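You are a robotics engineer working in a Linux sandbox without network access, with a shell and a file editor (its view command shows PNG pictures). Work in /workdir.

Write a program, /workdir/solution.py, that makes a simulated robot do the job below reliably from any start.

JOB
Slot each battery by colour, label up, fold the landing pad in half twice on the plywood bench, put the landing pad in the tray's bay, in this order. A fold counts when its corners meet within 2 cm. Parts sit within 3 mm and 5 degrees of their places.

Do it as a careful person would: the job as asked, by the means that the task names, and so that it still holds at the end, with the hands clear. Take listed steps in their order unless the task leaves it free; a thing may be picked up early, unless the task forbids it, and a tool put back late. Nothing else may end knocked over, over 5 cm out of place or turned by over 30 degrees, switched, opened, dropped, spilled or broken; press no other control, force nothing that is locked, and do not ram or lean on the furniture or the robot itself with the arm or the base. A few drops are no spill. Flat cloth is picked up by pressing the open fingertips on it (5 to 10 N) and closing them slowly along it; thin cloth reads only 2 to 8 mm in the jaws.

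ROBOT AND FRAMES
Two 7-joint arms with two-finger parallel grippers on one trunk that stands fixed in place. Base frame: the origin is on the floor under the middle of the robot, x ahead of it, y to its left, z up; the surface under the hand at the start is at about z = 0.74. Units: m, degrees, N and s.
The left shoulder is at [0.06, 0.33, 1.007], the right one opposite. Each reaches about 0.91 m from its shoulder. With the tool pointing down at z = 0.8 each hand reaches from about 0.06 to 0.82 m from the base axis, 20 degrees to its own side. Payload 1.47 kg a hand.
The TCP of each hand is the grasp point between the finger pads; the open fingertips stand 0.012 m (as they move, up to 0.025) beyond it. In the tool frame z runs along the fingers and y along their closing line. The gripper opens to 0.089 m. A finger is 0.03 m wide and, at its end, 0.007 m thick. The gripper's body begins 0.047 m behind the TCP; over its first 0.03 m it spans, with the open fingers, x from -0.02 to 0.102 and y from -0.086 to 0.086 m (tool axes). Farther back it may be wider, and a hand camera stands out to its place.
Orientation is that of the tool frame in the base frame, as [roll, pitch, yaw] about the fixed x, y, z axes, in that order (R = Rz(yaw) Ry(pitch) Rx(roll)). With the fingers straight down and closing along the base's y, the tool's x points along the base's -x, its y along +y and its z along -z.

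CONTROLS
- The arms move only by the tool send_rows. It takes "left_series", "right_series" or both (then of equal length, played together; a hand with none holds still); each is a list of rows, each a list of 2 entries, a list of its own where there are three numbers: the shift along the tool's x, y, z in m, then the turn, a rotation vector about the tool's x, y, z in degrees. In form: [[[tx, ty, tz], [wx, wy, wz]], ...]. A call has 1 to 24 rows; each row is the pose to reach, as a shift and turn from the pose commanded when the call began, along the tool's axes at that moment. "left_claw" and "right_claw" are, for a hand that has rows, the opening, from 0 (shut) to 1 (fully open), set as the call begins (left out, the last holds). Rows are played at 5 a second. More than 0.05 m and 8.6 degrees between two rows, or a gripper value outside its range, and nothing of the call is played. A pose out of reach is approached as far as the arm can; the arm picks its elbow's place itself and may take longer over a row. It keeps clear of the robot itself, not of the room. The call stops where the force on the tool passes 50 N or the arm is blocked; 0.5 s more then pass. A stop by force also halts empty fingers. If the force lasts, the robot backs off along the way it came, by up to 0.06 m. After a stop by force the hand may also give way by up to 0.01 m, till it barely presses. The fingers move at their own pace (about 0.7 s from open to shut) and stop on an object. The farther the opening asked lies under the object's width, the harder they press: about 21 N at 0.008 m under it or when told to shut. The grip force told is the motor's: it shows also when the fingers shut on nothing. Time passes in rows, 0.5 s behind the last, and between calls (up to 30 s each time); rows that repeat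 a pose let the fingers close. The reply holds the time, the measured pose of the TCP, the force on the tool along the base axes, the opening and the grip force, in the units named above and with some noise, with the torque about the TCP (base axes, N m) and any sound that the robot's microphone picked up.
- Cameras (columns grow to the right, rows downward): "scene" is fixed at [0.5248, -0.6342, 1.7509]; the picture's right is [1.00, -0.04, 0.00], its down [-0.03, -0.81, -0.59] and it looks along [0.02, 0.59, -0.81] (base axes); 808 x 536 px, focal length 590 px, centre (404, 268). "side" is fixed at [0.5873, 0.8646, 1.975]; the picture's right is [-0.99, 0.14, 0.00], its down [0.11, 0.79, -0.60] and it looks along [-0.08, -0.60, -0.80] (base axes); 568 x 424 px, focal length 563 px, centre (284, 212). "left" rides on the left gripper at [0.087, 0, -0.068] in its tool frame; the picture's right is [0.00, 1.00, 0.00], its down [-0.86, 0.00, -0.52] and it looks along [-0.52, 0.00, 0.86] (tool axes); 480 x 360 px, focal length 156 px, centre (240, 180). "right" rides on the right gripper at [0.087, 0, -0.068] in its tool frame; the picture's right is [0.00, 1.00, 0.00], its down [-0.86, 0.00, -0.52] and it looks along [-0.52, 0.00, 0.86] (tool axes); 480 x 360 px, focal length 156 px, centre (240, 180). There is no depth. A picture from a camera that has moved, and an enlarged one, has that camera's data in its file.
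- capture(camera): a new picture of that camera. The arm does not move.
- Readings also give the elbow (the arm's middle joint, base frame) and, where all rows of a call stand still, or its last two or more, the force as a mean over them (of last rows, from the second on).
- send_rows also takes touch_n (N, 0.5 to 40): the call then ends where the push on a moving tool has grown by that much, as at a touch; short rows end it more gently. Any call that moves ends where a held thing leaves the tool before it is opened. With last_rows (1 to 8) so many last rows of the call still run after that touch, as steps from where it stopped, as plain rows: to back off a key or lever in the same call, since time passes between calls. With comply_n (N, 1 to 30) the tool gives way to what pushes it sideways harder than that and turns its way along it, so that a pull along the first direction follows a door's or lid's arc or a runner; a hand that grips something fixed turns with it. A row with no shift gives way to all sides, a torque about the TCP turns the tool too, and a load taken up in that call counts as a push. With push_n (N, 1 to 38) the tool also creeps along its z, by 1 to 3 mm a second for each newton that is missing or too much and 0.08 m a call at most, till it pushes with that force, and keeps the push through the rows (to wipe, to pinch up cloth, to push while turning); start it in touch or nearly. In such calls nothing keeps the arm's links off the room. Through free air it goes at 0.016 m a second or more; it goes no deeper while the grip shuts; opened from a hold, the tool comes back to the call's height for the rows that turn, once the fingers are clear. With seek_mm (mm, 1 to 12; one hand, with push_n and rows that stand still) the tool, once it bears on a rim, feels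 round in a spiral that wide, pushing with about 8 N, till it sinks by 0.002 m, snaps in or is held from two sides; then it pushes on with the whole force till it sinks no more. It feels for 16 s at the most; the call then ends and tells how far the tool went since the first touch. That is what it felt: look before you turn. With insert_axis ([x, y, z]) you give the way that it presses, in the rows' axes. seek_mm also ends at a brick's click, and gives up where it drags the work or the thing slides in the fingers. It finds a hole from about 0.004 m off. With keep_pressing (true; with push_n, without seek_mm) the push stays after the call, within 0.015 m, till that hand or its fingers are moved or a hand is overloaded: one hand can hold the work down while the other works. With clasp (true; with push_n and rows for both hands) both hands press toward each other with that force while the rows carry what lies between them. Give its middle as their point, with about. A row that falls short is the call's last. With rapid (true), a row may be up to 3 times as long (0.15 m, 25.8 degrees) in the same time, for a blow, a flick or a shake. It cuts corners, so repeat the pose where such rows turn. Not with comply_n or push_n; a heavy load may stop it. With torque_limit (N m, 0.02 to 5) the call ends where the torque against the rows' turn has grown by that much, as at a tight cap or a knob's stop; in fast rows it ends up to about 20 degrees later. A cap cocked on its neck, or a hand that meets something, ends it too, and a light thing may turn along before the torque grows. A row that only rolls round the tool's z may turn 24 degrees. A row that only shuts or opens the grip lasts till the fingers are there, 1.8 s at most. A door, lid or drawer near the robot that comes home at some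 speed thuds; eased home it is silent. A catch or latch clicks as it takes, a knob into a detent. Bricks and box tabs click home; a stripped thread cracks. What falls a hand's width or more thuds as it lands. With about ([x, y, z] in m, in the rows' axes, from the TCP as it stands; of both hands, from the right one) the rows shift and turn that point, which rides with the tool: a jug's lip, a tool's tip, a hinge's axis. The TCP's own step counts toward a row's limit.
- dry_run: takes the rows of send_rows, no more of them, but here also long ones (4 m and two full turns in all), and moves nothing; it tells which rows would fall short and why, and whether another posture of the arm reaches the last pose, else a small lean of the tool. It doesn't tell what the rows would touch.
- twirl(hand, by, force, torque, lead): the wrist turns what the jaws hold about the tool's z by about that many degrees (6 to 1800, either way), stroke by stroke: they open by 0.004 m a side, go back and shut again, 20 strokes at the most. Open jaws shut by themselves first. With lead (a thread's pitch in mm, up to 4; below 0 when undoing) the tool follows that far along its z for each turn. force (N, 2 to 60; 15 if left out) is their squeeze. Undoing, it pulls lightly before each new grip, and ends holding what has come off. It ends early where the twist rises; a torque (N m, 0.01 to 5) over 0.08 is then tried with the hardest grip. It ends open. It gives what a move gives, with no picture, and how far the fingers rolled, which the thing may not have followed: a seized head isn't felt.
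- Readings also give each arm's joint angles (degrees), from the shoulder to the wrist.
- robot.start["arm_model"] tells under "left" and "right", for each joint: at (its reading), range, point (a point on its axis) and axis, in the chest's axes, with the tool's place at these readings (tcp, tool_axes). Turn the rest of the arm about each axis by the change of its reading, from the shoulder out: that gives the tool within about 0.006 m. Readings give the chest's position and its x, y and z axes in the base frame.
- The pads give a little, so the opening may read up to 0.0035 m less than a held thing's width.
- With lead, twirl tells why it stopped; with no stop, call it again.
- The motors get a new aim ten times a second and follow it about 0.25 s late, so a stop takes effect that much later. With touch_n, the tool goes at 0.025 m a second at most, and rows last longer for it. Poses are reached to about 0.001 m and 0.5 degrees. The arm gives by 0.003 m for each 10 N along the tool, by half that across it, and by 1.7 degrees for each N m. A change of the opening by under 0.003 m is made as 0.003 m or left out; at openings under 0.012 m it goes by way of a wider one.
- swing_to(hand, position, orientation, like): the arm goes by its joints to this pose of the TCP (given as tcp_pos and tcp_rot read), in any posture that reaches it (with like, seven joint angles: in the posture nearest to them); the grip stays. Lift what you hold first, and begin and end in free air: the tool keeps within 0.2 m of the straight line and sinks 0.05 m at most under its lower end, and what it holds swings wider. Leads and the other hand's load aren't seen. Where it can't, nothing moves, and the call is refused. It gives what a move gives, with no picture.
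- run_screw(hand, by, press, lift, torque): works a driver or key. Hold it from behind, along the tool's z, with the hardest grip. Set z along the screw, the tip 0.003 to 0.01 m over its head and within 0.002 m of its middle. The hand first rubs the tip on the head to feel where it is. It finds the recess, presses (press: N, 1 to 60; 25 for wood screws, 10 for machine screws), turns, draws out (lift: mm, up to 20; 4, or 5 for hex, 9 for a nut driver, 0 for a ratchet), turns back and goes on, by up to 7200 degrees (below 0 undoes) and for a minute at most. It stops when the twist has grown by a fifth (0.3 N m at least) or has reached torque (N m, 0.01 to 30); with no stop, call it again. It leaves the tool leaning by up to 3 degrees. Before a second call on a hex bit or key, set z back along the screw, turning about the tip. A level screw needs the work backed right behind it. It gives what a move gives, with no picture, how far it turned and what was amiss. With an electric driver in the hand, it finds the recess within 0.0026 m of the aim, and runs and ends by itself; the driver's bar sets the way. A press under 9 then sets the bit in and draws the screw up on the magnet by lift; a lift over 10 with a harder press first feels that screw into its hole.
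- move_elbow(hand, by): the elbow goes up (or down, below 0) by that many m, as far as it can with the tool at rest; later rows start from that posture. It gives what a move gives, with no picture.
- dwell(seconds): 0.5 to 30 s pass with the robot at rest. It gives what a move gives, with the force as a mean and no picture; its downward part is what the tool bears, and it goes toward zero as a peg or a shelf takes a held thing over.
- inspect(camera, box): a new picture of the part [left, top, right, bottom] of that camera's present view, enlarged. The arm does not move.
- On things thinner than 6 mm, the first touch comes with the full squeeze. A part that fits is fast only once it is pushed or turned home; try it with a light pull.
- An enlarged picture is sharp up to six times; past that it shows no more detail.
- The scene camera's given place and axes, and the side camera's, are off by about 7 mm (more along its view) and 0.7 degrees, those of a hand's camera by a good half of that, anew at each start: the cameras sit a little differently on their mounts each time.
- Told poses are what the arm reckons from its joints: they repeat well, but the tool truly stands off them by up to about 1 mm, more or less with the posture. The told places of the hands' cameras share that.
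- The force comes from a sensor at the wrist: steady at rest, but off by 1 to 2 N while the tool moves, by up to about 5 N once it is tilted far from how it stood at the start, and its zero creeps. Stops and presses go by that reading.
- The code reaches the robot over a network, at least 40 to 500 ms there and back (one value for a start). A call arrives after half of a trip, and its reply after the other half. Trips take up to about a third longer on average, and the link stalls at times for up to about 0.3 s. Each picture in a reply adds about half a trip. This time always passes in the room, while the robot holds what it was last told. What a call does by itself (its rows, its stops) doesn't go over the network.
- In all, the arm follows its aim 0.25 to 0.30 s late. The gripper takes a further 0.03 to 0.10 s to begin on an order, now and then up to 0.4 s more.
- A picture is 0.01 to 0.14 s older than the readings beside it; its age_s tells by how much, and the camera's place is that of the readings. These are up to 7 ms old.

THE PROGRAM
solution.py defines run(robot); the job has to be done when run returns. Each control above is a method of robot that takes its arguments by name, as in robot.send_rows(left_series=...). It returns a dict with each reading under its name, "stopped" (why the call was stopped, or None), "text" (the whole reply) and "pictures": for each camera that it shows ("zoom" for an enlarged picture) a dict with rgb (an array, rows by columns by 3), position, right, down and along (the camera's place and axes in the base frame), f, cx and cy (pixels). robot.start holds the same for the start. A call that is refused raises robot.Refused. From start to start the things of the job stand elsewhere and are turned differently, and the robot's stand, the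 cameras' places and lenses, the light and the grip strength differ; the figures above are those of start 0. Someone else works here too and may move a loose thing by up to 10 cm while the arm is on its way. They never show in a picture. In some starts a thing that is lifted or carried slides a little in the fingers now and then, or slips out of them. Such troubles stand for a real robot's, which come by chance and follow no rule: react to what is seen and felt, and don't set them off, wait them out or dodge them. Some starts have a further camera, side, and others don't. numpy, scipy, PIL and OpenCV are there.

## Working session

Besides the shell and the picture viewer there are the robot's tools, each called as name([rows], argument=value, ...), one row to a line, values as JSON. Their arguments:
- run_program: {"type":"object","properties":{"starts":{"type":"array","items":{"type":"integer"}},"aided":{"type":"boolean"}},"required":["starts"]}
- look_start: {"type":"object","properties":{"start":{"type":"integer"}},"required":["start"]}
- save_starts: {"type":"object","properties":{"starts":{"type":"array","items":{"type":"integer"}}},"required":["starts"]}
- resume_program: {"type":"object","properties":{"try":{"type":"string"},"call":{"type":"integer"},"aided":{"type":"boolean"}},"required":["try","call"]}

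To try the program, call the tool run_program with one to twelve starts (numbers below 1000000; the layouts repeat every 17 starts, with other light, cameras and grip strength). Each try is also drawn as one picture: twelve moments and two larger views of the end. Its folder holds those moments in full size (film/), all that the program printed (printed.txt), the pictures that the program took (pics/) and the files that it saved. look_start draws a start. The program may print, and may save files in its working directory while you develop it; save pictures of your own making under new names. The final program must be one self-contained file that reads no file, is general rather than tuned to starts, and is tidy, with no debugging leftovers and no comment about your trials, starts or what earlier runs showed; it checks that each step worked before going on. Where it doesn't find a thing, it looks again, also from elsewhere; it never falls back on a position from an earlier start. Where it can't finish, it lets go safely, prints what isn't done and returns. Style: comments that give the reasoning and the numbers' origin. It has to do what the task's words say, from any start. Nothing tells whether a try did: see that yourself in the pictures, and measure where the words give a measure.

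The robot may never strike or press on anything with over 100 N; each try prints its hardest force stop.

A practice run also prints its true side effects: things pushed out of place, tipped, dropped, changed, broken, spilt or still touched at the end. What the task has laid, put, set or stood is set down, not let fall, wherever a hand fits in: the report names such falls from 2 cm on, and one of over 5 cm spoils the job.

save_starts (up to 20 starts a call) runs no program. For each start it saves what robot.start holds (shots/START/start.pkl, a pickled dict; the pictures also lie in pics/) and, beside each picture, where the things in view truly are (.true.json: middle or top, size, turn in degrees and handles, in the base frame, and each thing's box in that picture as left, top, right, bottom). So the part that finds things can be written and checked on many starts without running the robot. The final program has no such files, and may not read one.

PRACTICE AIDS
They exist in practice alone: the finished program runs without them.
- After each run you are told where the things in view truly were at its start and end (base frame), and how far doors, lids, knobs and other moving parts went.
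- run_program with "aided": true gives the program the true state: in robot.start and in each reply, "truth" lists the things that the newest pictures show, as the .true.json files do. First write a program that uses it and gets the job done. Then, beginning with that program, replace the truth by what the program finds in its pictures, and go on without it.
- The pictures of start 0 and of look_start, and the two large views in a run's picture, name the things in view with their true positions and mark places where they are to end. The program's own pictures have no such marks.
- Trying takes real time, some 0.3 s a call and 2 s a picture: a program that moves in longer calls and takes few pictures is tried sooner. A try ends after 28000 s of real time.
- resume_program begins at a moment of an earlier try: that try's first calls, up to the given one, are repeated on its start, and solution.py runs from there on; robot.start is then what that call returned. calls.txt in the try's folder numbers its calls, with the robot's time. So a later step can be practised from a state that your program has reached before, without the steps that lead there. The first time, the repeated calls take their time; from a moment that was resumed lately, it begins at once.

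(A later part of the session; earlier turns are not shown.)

```bash
cd /workdir && cat src/a_head.py src/b_vision.py
```

```text
"""Slot the flight packs by colour, fold the landing pad twice, lay it in the tray's bay.

Lengths are in m and angles in degrees, in the base frame. All places come from the two hand
cameras; the constants are sizes of the things and of the robot.
"""
from collections import namedtuple
from copy import copy
from functools import lru_cache
from itertools import product

import cv2
import numpy as np
from scipy.ndimage import gaussian_filter1d
from scipy.optimize import least_squares
from scipy.spatial.transform import Rotation

# The robot, from its data sheet.
BENCH = 0.74
SHOULDER = {"left": np.array([0.06, 0.33]), "right": np.array([0.06, -0.33])}
SIDE = {"left": 1, "right": -1}
FULL_OPENING = 0.089
CAMERA_ON_TOOL = np.array([0.087, 0.0, -0.068])
TOOL_DOWN = Rotation.from_euler("xyz", [180, 0, 180], degrees=True)
FINGER = 0.03    # its width
TIP = 0.025      # nearly shut fingertips stand this far beyond the TCP
WRIST = 0.247    # from the TCP back to the wrist's middle
REACH = 0.69     # from a shoulder, tool straight down at the bench, less 2 cm to spare

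# The things, as measured in plan views.
PACK = np.array([0.062, 0.034, 0.033])
LABEL_OFFSET = 0.0056                       # from the pack's middle, along it
FOAM = BENCH + 0.030                        # top of the foam, on which the colour strips lie
POCKET_FLOOR = BENCH + 0.016
BAY_FLOOR = BENCH + 0.004
TRAY_RIM = BENCH + 0.036
SLOT_Y = 0.074 * np.array([1.5, 0.5, -0.5, -1.5])
POCKET_X = 0.031                            # tray frame: origin amid the strips, x to the bay
TRAY_X, TRAY_Y = (-0.016, 0.344), (-0.155, 0.155)


class Unfinished(Exception):
    """A step that could not be made to work."""


# ---------------------------------------------------------------- pictures

def axes_of(pose):
    """Rows x, y, z of a flat thing whose pose is (x, y, z, yaw, pitch), and maybe a roll too."""
    return Rotation.from_euler("ZYX"[:len(pose) - 3], pose[3:], degrees=True).as_matrix().T


def point_on(pose, x, y=0.0, z=0.0):
    return pose[:3] + np.array([x, y, z]) @ axes_of(pose)


def wrapped(angle, period=360.0):
    return (angle + period / 2) % period - period / 2


class View:
    """A picture with its camera, corrected by the mount's error (shift, rotation vector)."""

    def __init__(self, picture, mount, gains):
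        self.rgb = picture["rgb"].astype(np.float32) * np.float32(gains)
        self.f = picture["f"]
        self.centre = np.array([picture["cx"], picture["cy"]]) - 0.5
        self.told_place = np.array(picture["position"])
        self.told_axes = np.array([picture[name] for name in ("right", "down", "along")])
        self.remount(mount)

    def remount(self, mount):
        self.mount = mount
        self.place = self.told_place + mount[:3] @ self.told_axes
        self.axes = Rotation.from_rotvec(-mount[3:], degrees=True).as_matrix() @ self.told_axes
        return self

    def project(self, points):
        d = (points - self.place) @ self.axes.T
        return self.centre + self.f * d[..., :2] / np.maximum(d[..., 2:], 1e-3)

    def on_plane(self, pixels, origin, normal):
        rays = (pixels - self.centre) / self.f @ self.axes[:2] + self.axes[2]
        return self.place + rays * ((origin - self.place) @ normal / (rays @ normal))[..., None]

    def sample(self, points):
        """Colours at a 2-D array of points; NaN outside the picture."""
        uv = self.project(points).astype(np.float32)
        return cv2.remap(self.rgb, uv[..., 0], uv[..., 1], cv2.INTER_LINEAR,
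                         borderValue=(np.nan,) * 3)

    def plan(self, pose, xs, ys, cell):
        """The colours and the points of a grid laid in the plane of a pose."""
        x, y = (np.arange(lo + cell / 2, hi, cell) for lo, hi in (xs, ys))
        axes = axes_of(pose)
        points = pose[:3] + x[:, None, None] * axes[0] + y[None, :, None] * axes[1]
        return self.sample(points), points

    def colour(self, pose, xs, ys):
        rgb = self.plan(pose, xs, ys, 0.001)[0].reshape(-1, 3)
        rgb = rgb[np.isfinite(rgb[:, 0])]
        return np.median(rgb, axis=0) if len(rgb) else np.ones(3)


def chroma(rgb):
    """Colour apart from brightness: (0, 0) for grey."""
    r, g, b = np.moveaxis(np.log(np.maximum(rgb, 4.0)), -1, 0)
    return np.stack([r - g, b - g], axis=-1)


def paint(rgb):
    """High on white, pink, green and blue, even in shadow; low on black and on yellow print."""
    r, g, b = np.moveaxis(rgb, -1, 0)
    return b + 2 * np.abs(r - 1.2 * g + 0.2 * b) + np.maximum(b - g, 0)


def wood_gains(view):
    """Channel gains that give the bench, the commonest bright thing in view, plywood's colour."""
    rgb = view.plan(np.array([0, 0, BENCH, 0, 0]), (0.3, 0.95), (-0.7, 0.5), 0.005)[0]
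    rgb = rgb[np.isfinite(rgb[..., 0])]
    rgb = rgb[rgb[:, 1] > 0.75 * np.percentile(rgb[:, 1], 75)]
    return np.array([190.0, 155.0, 110.0]) / np.median(rgb, axis=0)


def slopes(image, faint):
    """Gradients scaled to unit length, so that glare and shadow don't matter, unless faint."""
    image = cv2.GaussianBlur(image, (0, 0), 0.6)
    g = np.nan_to_num(np.dstack(np.gradient(image)))
    return (g / np.sqrt((g ** 2).sum(axis=2, keepdims=True) + faint ** 2)).astype(np.float32)


class Mark:
    """A flat pattern of known size: rectangles on a plain ground, each (x0, x1, y0, y1, shade).

    All of them make the template by which it is found; the sides of the first few, which are
    sharp, then give its pose to a fraction of a millimetre.
    """

    def __init__(self, ground, rectangles, sharp):
        self.ground, self.rectangles = ground, rectangles
        self.darker = ground[4] > rectangles[0][4]
        points, normals = [], []
        for x0, x1, y0, y1, _ in rectangles[:sharp]:
            for t in np.linspace(0.15, 0.85, 4):
                x, y = x0 + t * (x1 - x0), y0 + t * (y1 - y0)
                points += [(x0, y, 0), (x1, y, 0), (x, y0, 0), (x, y1, 0)]
                normals += [(-1, 0, 0), (1, 0, 0), (0, -1, 0), (0, 1, 0)]
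        self.points, self.normals = np.array(points), np.array(normals, float)

    @lru_cache
    def template(self, cell):
        x0, x1, y0, y1, shade = self.ground
        x, y = (np.arange(lo + cell / 2, hi, cell) for lo, hi in ((x0, x1), (y0, y1)))
        image = np.full((len(x), len(y)), shade, np.float32)
        for a, b, c, d, tone in self.rectangles:
            cover = np.outer(*(np.clip(np.minimum(t - lo, hi - t) / cell + 0.5, 0, 1)
                               for t, lo, hi in ((x, a, b), (y, c, d))))
            image += cover * (tone - image)
        g = np.dstack(np.gradient(image))
        return (g / np.linalg.norm(g, axis=2).sum()).astype(np.float32)

    def matches(self, view, pose, radius, cell, least):
        """(score, pose) wherever in a pose's plane the picture's slopes agree with the template's."""
        x0, x1, y0, y1, _ = self.ground
        rgb, points = view.plan(pose, (x0 - radius, x1 + radius), (y0 - radius, y1 + radius), cell)
        # The strongest channel is high for every paint, blue too, and low for black.
        score = cv2.matchTemplate(slopes(rgb.max(axis=2), 4.0), self.template(cell), cv2.TM_CCORR)
        peaks = (score > least) & (score == cv2.dilate(score, np.ones((9, 9))))
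        corner = np.array([x0 + cell / 2, y0 + cell / 2, 0]) @ axes_of(pose)
        return [(score[i, j], np.r_[points[i, j] - corner, pose[3:]]) for i, j in np.argwhere(peaks)]

    def search(self, view, middle, radius, heights, yaws, cell=0.001, least=0.58):
        """The level poses that match, best first."""
        found = [hit for z, yaw in product(heights, yaws)
                 for hit in self.matches(view, np.r_[middle[:2], z, yaw, 0.0], radius, cell, least)]
        return [pose for _, pose in sorted(found, key=lambda hit: -hit[0])]

    def edges(self, view, pose, reach, cone=90):
        """Pixels of the steepest step within reach of each edge point, and which are real.

        Only points within cone degrees of straight below the camera count.
        """
        axes = axes_of(pose)
        points, normals = pose[:3] + self.points @ axes, self.normals @ axes
        across = np.linspace(-1.3, 1.3, 53) * reach
        lines = points[:, None] + across[None, :, None] * normals[:, None]
        along = np.cross(normals, axes[2])[:, None]
        profile = paint(np.mean([view.sample(lines + t * along)
                                 for t in np.linspace(-0.002, 0.002, 7)], axis=0))
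        rays = view.place - points
        steep = rays[:, 2] > np.cos(np.radians(cone)) * np.linalg.norm(rays, axis=1)
        inside = np.isfinite(profile).all(axis=1) & steep
        profile = np.nan_to_num(profile) * (1 if self.darker else -1)
        slope = gaussian_filter1d(profile, 2.0, axis=1, order=1)
        row, best = np.arange(len(points)), slope[:, 6:-6].argmax(axis=1) + 6
        a, b, c = (slope[row, best + k] for k in (-1, 0, 1))
        between = np.clip(0.5 * (a - c) / np.minimum(a - 2 * b + c, -1e-6), -1, 1)
        shift = across[best] + between * (across[1] - across[0])
        step = profile[row, best + 6] - profile[row, best - 6]
        return view.project(points + shift[:, None] * normals), inside & (step > 8)

    def solve(self, sightings, pose, free):
        """Least squares over the free ones of the pose's numbers and the mount's 6 behind them.

        Returns the pose, the mount, and how many edge points fit to 0.5 mm.
        """
        unit = np.r_[[0.004] * 3, [4.0] * (len(pose) - 3), [0.004] * 3, [0.4] * 3]
        first = np.r_[pose, sightings[0][0].mount]

        def state(step):
            x = first.copy()
            x[free] += step * unit[free]
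            return x

        def misfit(step):
            x = state(step)
            axes, errors = axes_of(x[:-6]), []
            for view, pixels, real in sightings:
                seen = (view.remount(x[-6:]).on_plane(pixels, x[:3], axes[2]) - x[:3]) @ axes.T
                errors.append(((seen - self.points) * self.normals).sum(axis=1)[real])
            # The mount's error is about one unit in each number, which serves as its prior.
            return np.r_[np.concatenate(errors) / 0.00025, x[-6:] / unit[-6:], 0.1 * step]

        step = np.zeros(len(free))
        for loss in ("soft_l1", "cauchy"):
            step = least_squares(misfit, step, loss=loss).x
        x = state(step)
        return x[:-6], x[-6:], int((np.abs(misfit(step)[:-6 - len(free)]) < 2).sum())

    def fit(self, view, pose, free=(0, 1, 3), reaches=(0.0025, 0.002, 0.0015), cone=90):
        """The refined pose, the number of edge points that bear it out, and those points."""
        for reach in reaches:
            sighting = (view, *self.edges(view, pose, reach, cone))
            pose, _, support = self.solve([sighting], pose, list(free))
        return pose, support, sighting


# Four bright strips on black foam; a black label with a line of yellow print on a bright pack.
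STRIPS = Mark((-0.013, 0.06, -0.148, 0.148, 0.0),
              [(-0.0081, 0.0081, y - 0.0291, y + 0.0291, 1.0) for y in SLOT_Y], sharp=4)
YELLOW_PRINT = (-0.0166, 0.0166, -0.009, -0.0023)
LABEL = Mark((-0.035, 0.024, -0.0165, 0.0165, 1.0),
             [(-0.01923, 0.01923, -0.01382, 0.01382, 0.0), YELLOW_PRINT + (0.8,),
              (-0.0166, 0.0035, 0.004, 0.008, 0.4)], sharp=1)

Pack = namedtuple("Pack", "label slot")


def middle_of(label):
    """The middle of a pack's top, from its label's pose."""
    return point_on(label, -LABEL_OFFSET)


def slot_for(rgb, strip_chromas):
    """The strip that has this colour. Glare pales a colour but keeps its hue."""
    c = chroma(rgb)
    errors = [np.linalg.norm(c - s * np.clip(c @ s / (s @ s + 1e-9), 0.3, 1.6))
              for s in strip_chromas]
    return int(np.argmin(errors))


def packs_in(view, middle, radius, strip_chromas, floors=(BENCH,)):
    """The packs that lie label up on one of the floors, within radius of a point."""
    packs = []
    for label in LABEL.search(view, middle, radius, np.add(floors, PACK[2]), range(0, 360, 8)):
        if any(np.linalg.norm(label[:2] - pack.label[:2]) < 0.03 for pack in packs):
            continue
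        ink, black = (view.plan(label, YELLOW_PRINT[:2], ys, 0.001)[0].mean(axis=(0, 1))
                      for ys in (YELLOW_PRINT[2:], (0.0, 0.012)))
        body = view.colour(label, (-0.032, -0.022), (-0.012, 0.012))
        ink_yellow, black_yellow = (rgb[:2].min() - rgb[2] for rgb in (ink, black))
        if ink_yellow > black_yellow + 20 and black_yellow < 15 and black.max() < 0.8 * body.max():
            packs.append(Pack(label, slot_for(body, strip_chromas)))
    return packs


def print_seen(view, known):
    """The view with only its yellow print left, less that of the packs whose labels are known."""
    c = chroma(view.rgb)
    # The print's chroma is about (0.2, -1.1); plywood has (0.2, -0.35), the pad (0.9, -1.2).
    mask = np.uint8((c[..., 0] < 0.45) & (c[..., 1] < -0.7) & (view.rgb[..., 1] > 50))
    for label in known:
        rim = [point_on(label, x, y) for x, y in ((-.022, -.015), (.022, -.015), (.022, 0), (-.022, 0))]
        cv2.fillConvexPoly(mask, np.int32(view.project(np.array(rim))), 0)
    result = copy(view)
    result.rgb = np.float32(mask)
    return result


def tumbled_label(views, near, radius, known):
    """The pose, with its roll, of a label that lies at any tilt; None if none is seen.

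    The views agree on where its yellow print is; all tilts are then tried at that place.
    """
    masks, peaks = [print_seen(view, known) for view in views], []
    for z in np.arange(BENCH + 0.008, BENCH + 0.07, 0.004):
        plans = [mask.plan(np.r_[near[:2], z, 0, 0], *[(-radius, radius)] * 2, 0.001) for mask in masks]
        votes = sum(np.sqrt(cv2.GaussianBlur(np.nan_to_num(plan[0]), (0, 0), 7)) for plan in plans)
        peaks.append((votes.max(), plans[0][1].reshape(-1, 3)[votes.argmax()]))
    place = max(peaks, key=lambda peak: peak[0])[1]
    best, hits = 0, []
    for turn in product(range(0, 360, 12), (-24, 0, 24), range(-108, 109, 18)):
        pose = np.r_[place, turn]
        pose[:3] = point_on(pose, 0, -np.mean(YELLOW_PRINT[2:]))
        normal = axes_of(pose)[2]
        found = [(*max(LABEL.matches(view, pose, 0.009, 0.0015, 0), key=lambda hit: hit[0],
                       default=(0, pose)), view) for view in views
                 if normal @ (view.place - place) > 0.3 * np.linalg.norm(view.place - place)]
        found = [hit for hit in found if hit[0] > 0.4]
        total = sum(hit[0] - 0.4 for hit in found)
        if total > best:
            best, hits = total, found
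    if len(hits) < 2:
        return None
    sightings = [LABEL.fit(view, pose, (0, 1, 2, 3), (0.003, 0.002))[2] for _, pose, view in hits]
    pose, support = np.mean([hit[1] for hit in hits], axis=0), 0
    for reach in (0.003, 0.002, 0.0015):
        pose, _, support = LABEL.solve(sightings, pose, list(range(6)))
        sightings = [(view, *LABEL.edges(view, pose, reach)) for *_, view in hits]
    return pose if support >= 16 else None
```

```bash
cd /workdir && cat src/c_arms.py src/d_packs.py
```

```text
# ---------------------------------------------------------------- arms

def hand_pose(xy, z, yaw, tilt=(0.0, 0.0)):
    """A hand's pose: TCP, yaw from tool-down, and a tilt (rotation vector about base x, y).

    Yaw is not wrapped. It runs from 0 to 330 for the left wrist and from 0 to -330 for the
    right one, so that a straight line between two poses never meets the wrist's stop.
    """
    return np.r_[xy[:2], z, yaw, tilt]


def attitude(pose):
    return (Rotation.from_rotvec([pose[4], pose[5], 0], degrees=True)
            * Rotation.from_euler("z", pose[3], degrees=True) * TOOL_DOWN)


def pose_from(position, rotation, near_yaw):
    z = rotation.apply([0, 0, 1])
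    tilt = np.array([z[1], -z[0], 0]) * np.arccos(np.clip(-z[2], -1, 1)) / (np.hypot(*z[:2]) + 1e-9)
    yaw = (Rotation.from_rotvec(-tilt) * rotation * TOOL_DOWN.inv()).as_rotvec(degrees=True)[2]
    return np.r_[position, near_yaw + wrapped(yaw - near_yaw), np.degrees(tilt[:2])]


def at_height(pose, z):
    return np.r_[pose[:2], z, pose[3:]]


def camera_at(place, yaw):
    """The upright hand pose that puts the hand's camera at a place."""
    tcp = place - attitude(hand_pose((0, 0), 0, yaw)).apply(CAMERA_ON_TOOL)
    return hand_pose(tcp, tcp[2], yaw)


def leaning(degrees, heading):
    """The tilt that points the fingers toward a heading and takes the wrist the other way."""
    return degrees * np.array([np.sin(np.radians(heading)), -np.cos(np.radians(heading))])


def overreach(hand, pose):
    """By how much the wrist would be too far from the shoulder; below 0 where it isn't."""
    wrist = pose[:3] - attitude(pose).apply([0, 0, WRIST])
    return np.linalg.norm(wrist - np.r_[SHOULDER[hand], 1.007]) - REACH


def within_reach(hand, pose):
    """The pose, drawn toward the shoulder as far as need be."""
    pose = pose.copy()
    while overreach(hand, pose) > 0:
        pose[:2] += 0.01 * (SHOULDER[hand] - pose[:2])
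    return pose


class Arms:
    """The robot's controls in terms of poses in the base frame, and its cameras as views."""

    def __init__(self, robot):
        self.robot, self.reply = robot, robot.start
        self.mounts = {camera: np.zeros(6) for camera in ("left", "right", "scene")}
        self.gains = {}
        self.aims = {hand: self.pose(hand) for hand in SIDE}

    def pose(self, hand):
        joints = self.reply[hand + "_joint angles"]
        rotation = Rotation.from_euler("xyz", self.reply[hand + "_tcp_rot"], degrees=True)
        # With the elbow up, joints 1, 3 and 7 are about upright and add up to the yaw.
        rough_yaw = SIDE[hand] * (180 + joints[6] - joints[0] - joints[2])
        return pose_from(np.array(self.reply[hand + "_tcp_pos"]), rotation, rough_yaw)

    def width(self, hand):
        return self.reply[hand + "_grip_width"]

    def swing(self, hand, pose):
        """Go through free air into the elbow-up posture, in which the joints have most room."""
        x, y = pose[:2] - SHOULDER[hand]
        inward = -SIDE[hand] * np.degrees(np.arctan2(y, x))
        like = [inward, 0, 0, 110, 0, 70, SIDE[hand] * pose[3] - 180 + inward]
        self.reply = self.robot.swing_to(
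            hand=hand, position=pose[:3].tolist(), like=[float(q) for q in like],
            orientation=attitude(pose).as_euler("xyz", degrees=True).tolist())
        self.aims[hand] = self.pose(hand)

    def play(self, poses, openings=None, **options):
        """One call: a row for each pose of each hand. Returns why it stopped early, or None."""
        for hand, series in poses.items():
            now = self.aims[hand]
            back = attitude(now).inv()
            options[hand + "_series"] = [
                [back.apply(pose[:3] - now[:3]).tolist(),
                 (back * attitude(pose)).as_rotvec(degrees=True).tolist()] for pose in series]
        for hand, opening in (openings or {}).items():
            options[hand + "_claw"] = float(np.clip(opening / FULL_OPENING, 0, 1))
        self.reply = self.robot.send_rows(**options)
        stopped = self.reply["stopped"]
        for hand, series in poses.items():
            # Rows count from the commanded pose, round which the measured one jitters by a
            # millimetre. So keep the last row as the aim, unless the hand didn't get there.
            error = self.pose(hand) - series[-1]
            astray = np.linalg.norm(error[:3]) > 0.006 or np.linalg.norm(error[3:]) > 3
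            self.aims[hand] = series[-1] + error * (1.0 if stopped or astray else 0.15)
        return stopped

    def go(self, paths, step=0.04, openings=None, **options):
        """Follow each hand's waypoints, in step with one another, by step (m) a row at most."""
        stops = np.array([[self.aims[hand], *path] for hand, path in paths.items()])
        rows = []
        for k in range(stops.shape[1] - 1):
            leg = stops[:, k + 1] - stops[:, k]
            count = 1 + int(max(np.linalg.norm(leg[:, :3], axis=1).max() / step,
                                np.linalg.norm(leg[:, 3:], axis=1).max() / 7.0))
            rows += [stops[:, k] + leg * (i + 1) / count for i in range(count)]
        for first in range(0, len(rows), 24):
            series = np.array(rows[first:first + 24]).swapaxes(0, 1)
            stopped = self.play(dict(zip(paths, series)), openings, **options)
            if stopped:
                return stopped
        return None

    def move(self, hand, *path, opening=None, **options):
        openings = None if opening is None else {hand: opening}
        return self.go({hand: path}, openings=openings, **options)

    def set_opening(self, hand, opening):
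        self.play({hand: [self.aims[hand]]}, {hand: opening})

    def travel(self, hand, pose, height, **options):
        """Up to a clear height, across, and down to the pose."""
        now = self.aims[hand]
        path = [at_height(now, height)] if now[2] < height - 0.005 else []
        if pose[2] < height - 0.005:
            path.append(at_height(pose, height))
        return self.move(hand, *path, pose, **options)

    def park(self, hand):
        """To the near side of the bench, clear of the other hand and of the work."""
        self.travel(hand, hand_pose((0.36, 0.45 * SIDE[hand]), 1.0, 90 * SIDE[hand]), 0.88)

    def look(self, camera, around=None, radius=0.0):
        """A new view: the whole picture, or enlarged on a level square around a point."""
        picture = self.robot.capture(camera=camera)["pictures"][camera]
        if camera not in self.gains:
            self.gains[camera] = wood_gains(View(picture, self.mounts[camera], np.ones(3)))
        view = View(picture, self.mounts[camera], self.gains[camera])
        if around is None:
            return view
        square = np.array([[-1, -1, 0], [-1, 1, 0], [1, -1, 0], [1, 1, 0]]) * np.r_[radius * np.ones(2), 0]
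        pixels, size = view.project(around[:3] + square), np.array(view.rgb.shape[1::-1])
        half = size / 2 * np.clip((np.ptp(pixels, axis=0) / size).max(), 1 / 6, 1)
        middle = np.clip((pixels.min(axis=0) + pixels.max(axis=0)) / 2, half, size - half)
        box = [int(v) for v in np.r_[middle - half, middle + half]]
        picture = self.robot.inspect(camera=camera, box=box)["pictures"]["zoom"]
        return View(picture, self.mounts[camera], self.gains[camera])


def calibrate(arms, hand, mark, pose, stations, span):
    """Find the error of a hand camera's mount, by seeing one mark from several sides.

    As told, the camera is several millimetres off, and a pocket leaves only one to spare.
    Returns the mark's pose, or None if the views don't agree: the mark may have been moved.
    """
    views, sightings = [], []
    for station in stations:
        arms.move(hand, within_reach(hand, station))
        views.append(arms.look(hand, pose, span))
        hits = mark.search(views[-1], pose, 0.025, pose[2] + np.linspace(-0.014, 0.014, 5),
                           pose[3] + np.array([-4, 0, 4]), least=0.5)
        if not hits:
            return None
        sightings.append(mark.fit(views[-1], hits[0], (0, 1, 2, 3), (0.003, 0.002, 0.0015))[2])
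    free = [0, 1, 3, 5, 6, 7, 8, 9, 10]
    pose, mount, _ = mark.solve(sightings, pose, free)
    sightings = [(view.remount(mount), *mark.edges(view, pose, 0.002)) for view in views]
    pose, mount, support = mark.solve(sightings, pose, free)
    if support < 0.6 * len(views) * len(mark.points):
        return None
    arms.mounts[hand] = mount
    return pose


# ---------------------------------------------------------------- the packs

Tray = namedtuple("Tray", "pose chromas")
Grip = namedtuple("Grip", "hand pose width")

HOVER = BENCH + 0.11    # the fingertips clear a slotted pack by 4 cm; the camera sees 33 deg aslant
GRIP_BELOW_TOP = 0.016  # a slotted pack stands 19 mm out of the foam
CARRY_FLOOR = TRAY_RIM + 0.007   # a carried pack's underside: low, so that a slip does no harm
ROUNDS = 30
LANE_X = -0.075         # in the tray's frame: bare bench between the tray and the robot
# Places of the right camera, 0.3 m over the packs, that between them see all the bench aslant.
SURVEY = [(0.42, -0.03), (0.42, 0.17), (0.42, -0.3), (0.6, 0.05), (0.58, 0.22), (0.62, -0.25),
          (0.3, 0.0)]


def find_tray(arms):
    """Find the colour strips, and calibrate the right camera on them."""
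    for xy in ((0.56, -0.25), (0.52, -0.45), (0.52, -0.05)):
        arms.swing("right", hand_pose(xy, 1.02, -180))
        hits = STRIPS.search(arms.look("right"), np.array(xy), 0.35, [FOAM], range(-42, 43, 3),
                             cell=0.002)
        if not hits:
            continue
        stations = [camera_at(point_on(hits[0], *offset), yaw) for offset, yaw in (
            ((0, -0.06, 0.27), -270), ((0.02, 0, 0.19), -180), ((0.03, 0.15, 0.15), -90),
            ((0, 0.06, 0.27), -90))]
        pose = calibrate(arms, "right", STRIPS, hits[0], stations, (0.04, 0.16))
        if pose is not None:
            view = arms.look("right")
            return Tray(pose, [chroma(view.colour(pose, (-0.005, 0.005), (y - 0.02, y + 0.02)))
                               for y in SLOT_Y])
    raise Unfinished("I can't find the tray")


def survey(arms, tray, wanted, near=None):
    """Look from place after place till the wanted packs are seen: {slot: label pose}."""
    spots = SURVEY if near is None else [near[:2] + (-0.08, 0.12), near[:2] + (0.05, 0.15)] + SURVEY
    found = {}
    for x, y in spots:
        station = within_reach("right", camera_at(np.array([x, y, BENCH + 0.33]), -90))
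        arms.travel("right", station, HOVER, opening=FULL_OPENING)
        view = arms.look("right")
        for pack in packs_in(view, view.place[:2] + (0.1, -0.08), 0.25, tray.chromas):
            found.setdefault(pack.slot, pack.label)
        if set(wanted) <= set(found):
            break
    return {slot: found[slot] for slot in wanted if slot in found}


def calibrate_left(arms, labels):
    """Calibrate the left camera on the label that is nearest to it. True if that worked."""
    label = min(labels.values(), key=lambda pose: np.linalg.norm(pose[:2] - SHOULDER["left"]))
    stations = [camera_at(label[:3] + (-0.1, -0.04, 0.2), 90)]
    stations += [hand_pose(label, HOVER, yaw) for yaw in (90, 180, 270)]
    arms.park("right")
    done = calibrate(arms, "left", LABEL, label, stations, 0.05) is not None
    arms.park("left")
    return done


def outside(points, pose, xs, ys):
    """How far the nearest of some points lies outside a rectangle in the frame of a pose."""
    x, y, _ = ((points - pose[:3]) @ axes_of(np.r_[pose[:4], 0]).T).T
    return np.maximum(np.maximum(xs[0] - x, x - xs[1]), np.maximum(ys[0] - y, y - ys[1])).min()


def finger_room(grip, tray, others):
    """The gap between the open fingers (30 by 7 mm) and the tray or the other packs."""
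    half = grip.width / 2 + 0.007
    corners = [(x, y, TIP) for x in (-0.015, 0, 0.015) for y in (-half - 0.007, -half, half, half + 0.007)]
    points = grip.pose[:3] + attitude(grip.pose).apply(corners)
    gaps = [outside(points, np.r_[middle_of(label), label[3:]], (-0.031, 0.031), (-0.017, 0.017))
            for label in others]
    if grip.pose[2] - TIP < FOAM:
        gaps.append(outside(points, tray.pose, TRAY_X, TRAY_Y))
    return min(gaps, default=1.0)


def grips_on(label):
    """All grips on a pack. The first is the one for slotting: right hand, upright, across it.

    The others only serve to bring it nearer: by its ends, with the left hand, or leaning round
    the jaws' closing line, which keeps the pads flat on the pack and adds up to 0.14 m of reach.
    """
    top = middle_of(label)
    for lean, hand, turn in product((0, 20, 35), ("right", "left"), (0, 180, 90, 270)):
        yaw = 90 * SIDE[hand] + wrapped(label[3] - 90, 180) + SIDE[hand] * turn
        yaw = SIDE[hand] * (SIDE[hand] * yaw % 360)
        if abs(yaw) < 300:
            pose = hand_pose(top, 0, yaw, leaning(lean, yaw + 180))
            pose[:3] = top - (0, 0, GRIP_BELOW_TOP) - attitude(pose).apply([0, 0, TIP])
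            yield Grip(hand, pose, PACK[0] if turn % 180 else PACK[1])


def choose_grip(label, tray, others):
    """The first grip within reach that has room for the fingers, and its place in that order."""
    grips = [(rank, grip) for rank, grip in enumerate(grips_on(label))
             if overreach(grip.hand, grip.pose) < 0]
    if not grips:
        raise Unfinished("a pack lies out of reach")
    return max(grips, key=lambda item: (min(finger_room(item[1], tray, others), 0.001), -item[0]))


def look_closely(arms, tray, slot, label):
    """The label's exact pose, seen from the right hand hovering over it; None if it is gone."""
    yaw = -90 + wrapped(label[3] - 90, 180)
    station = hand_pose(middle_of(label), HOVER + label[2] - BENCH - PACK[2], yaw)
    if overreach("right", station) > 0:
        station = within_reach("right", hand_pose(station, station[2] + 0.03, -90))
    arms.travel("right", station, HOVER, opening=0.048)
    view = arms.look("right", label, 0.06)
    for pack in packs_in(view, label, 0.04, tray.chromas, (BENCH, POCKET_FLOOR, FOAM)):
        if pack.slot == slot:
            pose, support, _ = LABEL.fit(view, pack.label, (0, 1, 2, 3, 4))
            if abs(pose[2] - BENCH - PACK[2]) < 0.003:
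                pose, support, _ = LABEL.fit(view, np.r_[pose[:2], BENCH + PACK[2], pose[3], 0])
            return pose if support >= 10 else None
    return None


def take(arms, grip):
    """Lower the open fingers round a pack and shut them. True if they hold its width."""
    hand, above = grip.hand, at_height(grip.pose, grip.pose[2] + 0.03)
    arms.travel(hand, above, max(HOVER, above[2]), opening=grip.width + 0.014)
    if not arms.move(hand, grip.pose, grip.pose, touch_n=4):
        arms.set_opening(hand, 0)
        if abs(arms.width(hand) - grip.width) < 0.004:
            return True
    let_go(arms, hand, grip.width)
    return False


def let_go(arms, hand, width):
    arms.set_opening(hand, width + 0.011)
    arms.move(hand, at_height(arms.aims[hand], max(HOVER, arms.aims[hand][2] + 0.03)))


def set_down(arms, grip):
    """Lower the held pack till the bench takes it, and let go."""
    if arms.width(grip.hand) > 0.02:
        arms.move(grip.hand, at_height(arms.aims[grip.hand], BENCH + 0.035), step=0.005, touch_n=3)
    let_go(arms, grip.hand, grip.width)


def bring_nearer(arms, tray, grip, label):
    """Move a pack that is awkward to take onto the lane. Returns where it should be now."""
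    spot = point_on(tray.pose, LANE_X - 0.02, TRAY_Y[1])
    if grip.hand == "left":
        spot[1] = max(spot[1], -0.15)
        arms.park("right")
    if take(arms, grip):
        high = at_height(grip.pose, grip.pose[2] + POCKET_FLOOR + PACK[2] + 0.008 - (label[2] - PACK[2]))
        there = high + np.r_[spot[:2] - middle_of(label)[:2], np.zeros(4)]
        arms.move(grip.hand, high, np.r_[there[0], high[1:]], there, step=0.03)
        label = label + np.r_[arms.pose(grip.hand)[:2] - grip.pose[:2], np.zeros(3)]
        label[2] = BENCH + PACK[2]
        set_down(arms, grip)
    if grip.hand == "left":
        arms.park("left")
    return label


def find_tumbled(arms, near, known):
    """Look at a place from all round, for a pack that has fallen and doesn't lie label up."""
    views, spot = [], np.r_[near[:2], FOAM]
    for yaw in range(0, -316, -45):
        station = hand_pose(spot[:2] - 0.05 * unit(yaw), HOVER + 0.03, yaw)
        arms.travel("right", within_reach("right", station), HOVER, opening=FULL_OPENING)
        views.append(arms.look("right", spot, 0.08))
    return tumbled_label(views, spot, 0.11, known)


def turn_label_up(arms, tray, label):
    """Take a tumbled pack by its ends, and set it down on the lane with the hand leaned.

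    That rolls it round the jaws' closing line. The camera has to be on the label's side, so that
    it goes up; a lean of 58 degrees leaves the gripper's body 4 cm over the bench, and from 32
    degrees a pack falls flat by itself. Returns where the pack should be now.
    """
    along, _, normal = axes_of(label)
    middle = point_on(label, -LABEL_OFFSET, 0, -PACK[2] / 2)
    level = np.cross(along, (0, 0, 1))
    level *= np.copysign(1 / np.linalg.norm(level), level @ normal)
    down = np.cross(along, level)
    down *= -np.sign(down[2])
    rotation = Rotation.from_matrix(np.array([level, np.cross(down, level), down]).T)
    pose = pose_from(middle, rotation, -165)
    if outside(middle[None], tray.pose, TRAY_X, TRAY_Y) < 0:
        pose[2] = max(pose[2], TRAY_RIM + 0.004)
    pose[:3] -= tips_at(PACK[0]) * down
    # Slotted packs are 12 mm apart, and a finger is 7 mm thick.
    above = pose - np.r_[0.035 * down, np.zeros(3)]
    arms.travel("right", above, HOVER, opening=PACK[0] + 0.007)
    arms.move("right", pose, pose, touch_n=4)
    arms.set_opening("right", 0)
    if abs(arms.width("right") - PACK[0]) > 0.004:
        let_go(arms, "right", PACK[0] - 0.004)
        return label[:5]
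    spot = point_on(tray.pose, LANE_X - 0.04, np.clip(middle[1] - tray.pose[1], *TRAY_Y))
    lean = min(np.degrees(np.arctan2(normal @ level, -normal @ down)), 58)
    end = hand_pose(spot, BENCH + 0.045, -180, leaning(lean, 0))
    end[:3] -= attitude(end).apply([0, 0, tips_at(PACK[0])])
    high = BENCH + 0.095
    arms.move("right", at_height(pose, high), hand_pose(spot, high, pose[3]),
              hand_pose(spot, high - 0.02, -180), end, step=0.03)
    spot[:2] = arms.pose("right")[:2]
    if arms.width("right") > 0.02:
        arms.move("right", at_height(end, end[2] - 0.04), step=0.005, touch_n=3)
    let_go(arms, "right", PACK[0])
    return np.r_[spot[:2], BENCH + PACK[2], 90, 0]


def find_again(arms, tray, slot, labels):
    """Look for a pack that isn't where it was last seen, and set it right if it has tumbled."""
    near = labels[slot]
    found = survey(arms, tray, [slot], near)
    if not found:
        label = find_tumbled(arms, near, [labels[k] for k in labels if k != slot])
        found = {} if label is None else {slot: turn_label_up(arms, tray, label)}
    labels.update(found)


def seated(tray_pose, slot, floor=POCKET_FLOOR):
    """The label's pose when the pack is on this floor at its pocket, readable from the robot."""
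    pocket = point_on(tray_pose, POCKET_X, SLOT_Y[slot] - LABEL_OFFSET)
    return np.r_[pocket[:2], floor + PACK[2], tray_pose[3] - 90, 0]


class Held:
    """A pack in the right hand. The jaws square and centre it; the hover told the rest."""

    def __init__(self, arms, label):
        self.arms, pose = arms, arms.pose("right")
        self.turn = round((label[3] - pose[3]) / 180) * 180
        self.offset = attitude(pose).inv().apply(label[:3] - pose[:3]) * (1, 0, 1)

    def label(self):
        pose = self.arms.pose("right")
        return np.r_[pose[:3] + attitude(pose).apply(self.offset), pose[3] + self.turn, 0]

    def hand_for(self, label):
        pose = hand_pose(label, label[2], (label[3] - self.turn) % 360 - 360)
        pose[:3] -= attitude(pose).apply(self.offset)
        return pose

    def look(self):
        """A view of the pack and what is below it; None if it has slid or is gone."""
        if self.arms.width("right") < 0.02:
            return None
        expected = self.label()
        view = self.arms.look("right", expected, 0.06)
        seen, support, _ = LABEL.fit(view, expected, (0, 1), (0.003, 0.002, 0.0015))
        along, across, _ = attitude(self.arms.pose("right")).inv().apply(seen[:3] - expected[:3])
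        if support < 8 or abs(along) > 0.0015 or abs(across) > 0.002:
            return None
        # Sideways it can't have moved: that is the camera's own error, which the strips share.
        self.offset[1] += across
        return view


def carry_and_insert(arms, tray, slot, held):
    """Carry the held pack along the lane and lower it into its pocket. True if it went in."""
    over = held.hand_for(seated(tray.pose, slot, CARRY_FLOOR))
    lane = hand_pose(point_on(tray.pose, LANE_X, SLOT_Y[slot]), over[2], over[3])
    start = at_height(arms.aims["right"], max(over[2], arms.aims["right"][2] + 0.02))
    corner = hand_pose((lane[0], start[1]), start[2], lane[3])
    if arms.move("right", start, corner, lane, step=0.03) or held.look() is None:
        return False
    top = held.hand_for(seated(tray.pose, slot, FOAM + 0.005))
    stopped = arms.move("right", over, top, step=0.03)
    for _ in range(3):
        view = None if stopped else held.look()
        if view is None:
            break
        # Strips seen more aslant than 42 degrees are partly behind the fingers.
        pose, support, _ = STRIPS.fit(view, tray.pose, (0, 1), cone=42)
        if support < 5:
            break
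        top = held.hand_for(seated(pose, slot, FOAM + 0.005))
        bottom = held.hand_for(seated(pose, slot))
        arms.move("right", top, top)
        arms.move("right", at_height(bottom, bottom[2] - 0.003), step=0.003, touch_n=3)
        if arms.pose("right")[2] < bottom[2] + 0.004:
            let_go(arms, "right", PACK[1])
            return True
        stopped = arms.move("right", top)
    if arms.width("right") > 0.02:
        high = over[2] + 0.015
        arms.move("right", at_height(arms.aims["right"], high), at_height(lane, high), step=0.03)
    return False


def is_slotted(tray, slot, label):
    """Within 2.5 mm and 4 degrees of its place, a little inside what the job allows."""
    goal = seated(tray.pose, slot)
    return (label is not None and abs(wrapped(label[3] - goal[3], 180)) < 4 and abs(label[4]) < 4
            and np.abs(middle_of(label) - middle_of(goal)).max() < 0.0025)


def refind_tray(arms, tray):
    """The tray as it stands now: it is light, and a touch can shift it."""
    arms.travel("right", camera_at(point_on(tray.pose, -0.02, 0.1, 0.22), -90), HOVER)
    view = arms.look("right", tray.pose, (0.1, 0.2))
    hits = STRIPS.search(view, tray.pose, 0.12, [FOAM], tray.pose[3] + np.arange(-30, 31, 2),
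                         cell=0.0015)
    return tray._replace(pose=STRIPS.fit(view, hits[0])[0]) if hits else find_tray(arms)


def slot_one(arms, tray, slot, labels):
    """One try at one pack. Updates labels with where it was last seen; True once it is in."""
    label = look_closely(arms, tray, slot, labels[slot])
    if label is None:
        find_again(arms, tray, slot, labels)
        return False
    labels[slot] = label
    if is_slotted(tray, slot, label):
        return True
    rank, grip = choose_grip(label, tray, [labels[k] for k in labels if k != slot])
    if rank > 0 or abs(label[4]) > 2:
        labels[slot] = bring_nearer(arms, tray, grip, label)
    elif take(arms, grip):
        held = Held(arms, label)
        if carry_and_insert(arms, tray, slot, held):
            labels[slot] = seated(tray.pose, slot)
            return is_slotted(tray, slot, look_closely(arms, tray, slot, labels[slot]))
        labels[slot] = np.r_[held.label()[:2], BENCH + PACK[2], held.label()[3:]]
        set_down(arms, grip)
    return False


def slot_packs(arms, tray):
    """Slot all four packs, the nearest first so that none is carried over another."""
    slots = range(len(SLOT_Y))
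    for _ in range(3):
        labels = survey(arms, tray, slots)
        if labels and calibrate_left(arms, labels):
            break
    else:
        raise Unfinished("I can't make out the packs")
    todo = list(slots)
    for _ in range(ROUNDS):
        if not todo:
            return tray
        labels.update(survey(arms, tray, [k for k in todo if k not in labels]) if set(todo) - set(labels) else {})
        seen = [k for k in todo if k in labels]
        if not seen:
            break
        slot = min(seen, key=lambda k: labels[k][0])
        if slot_one(arms, tray, slot, labels):
            todo.remove(slot)
        else:
            tray = refind_tray(arms, tray)
    raise Unfinished(f"{len(todo)} of the packs aren't in their slots")
```

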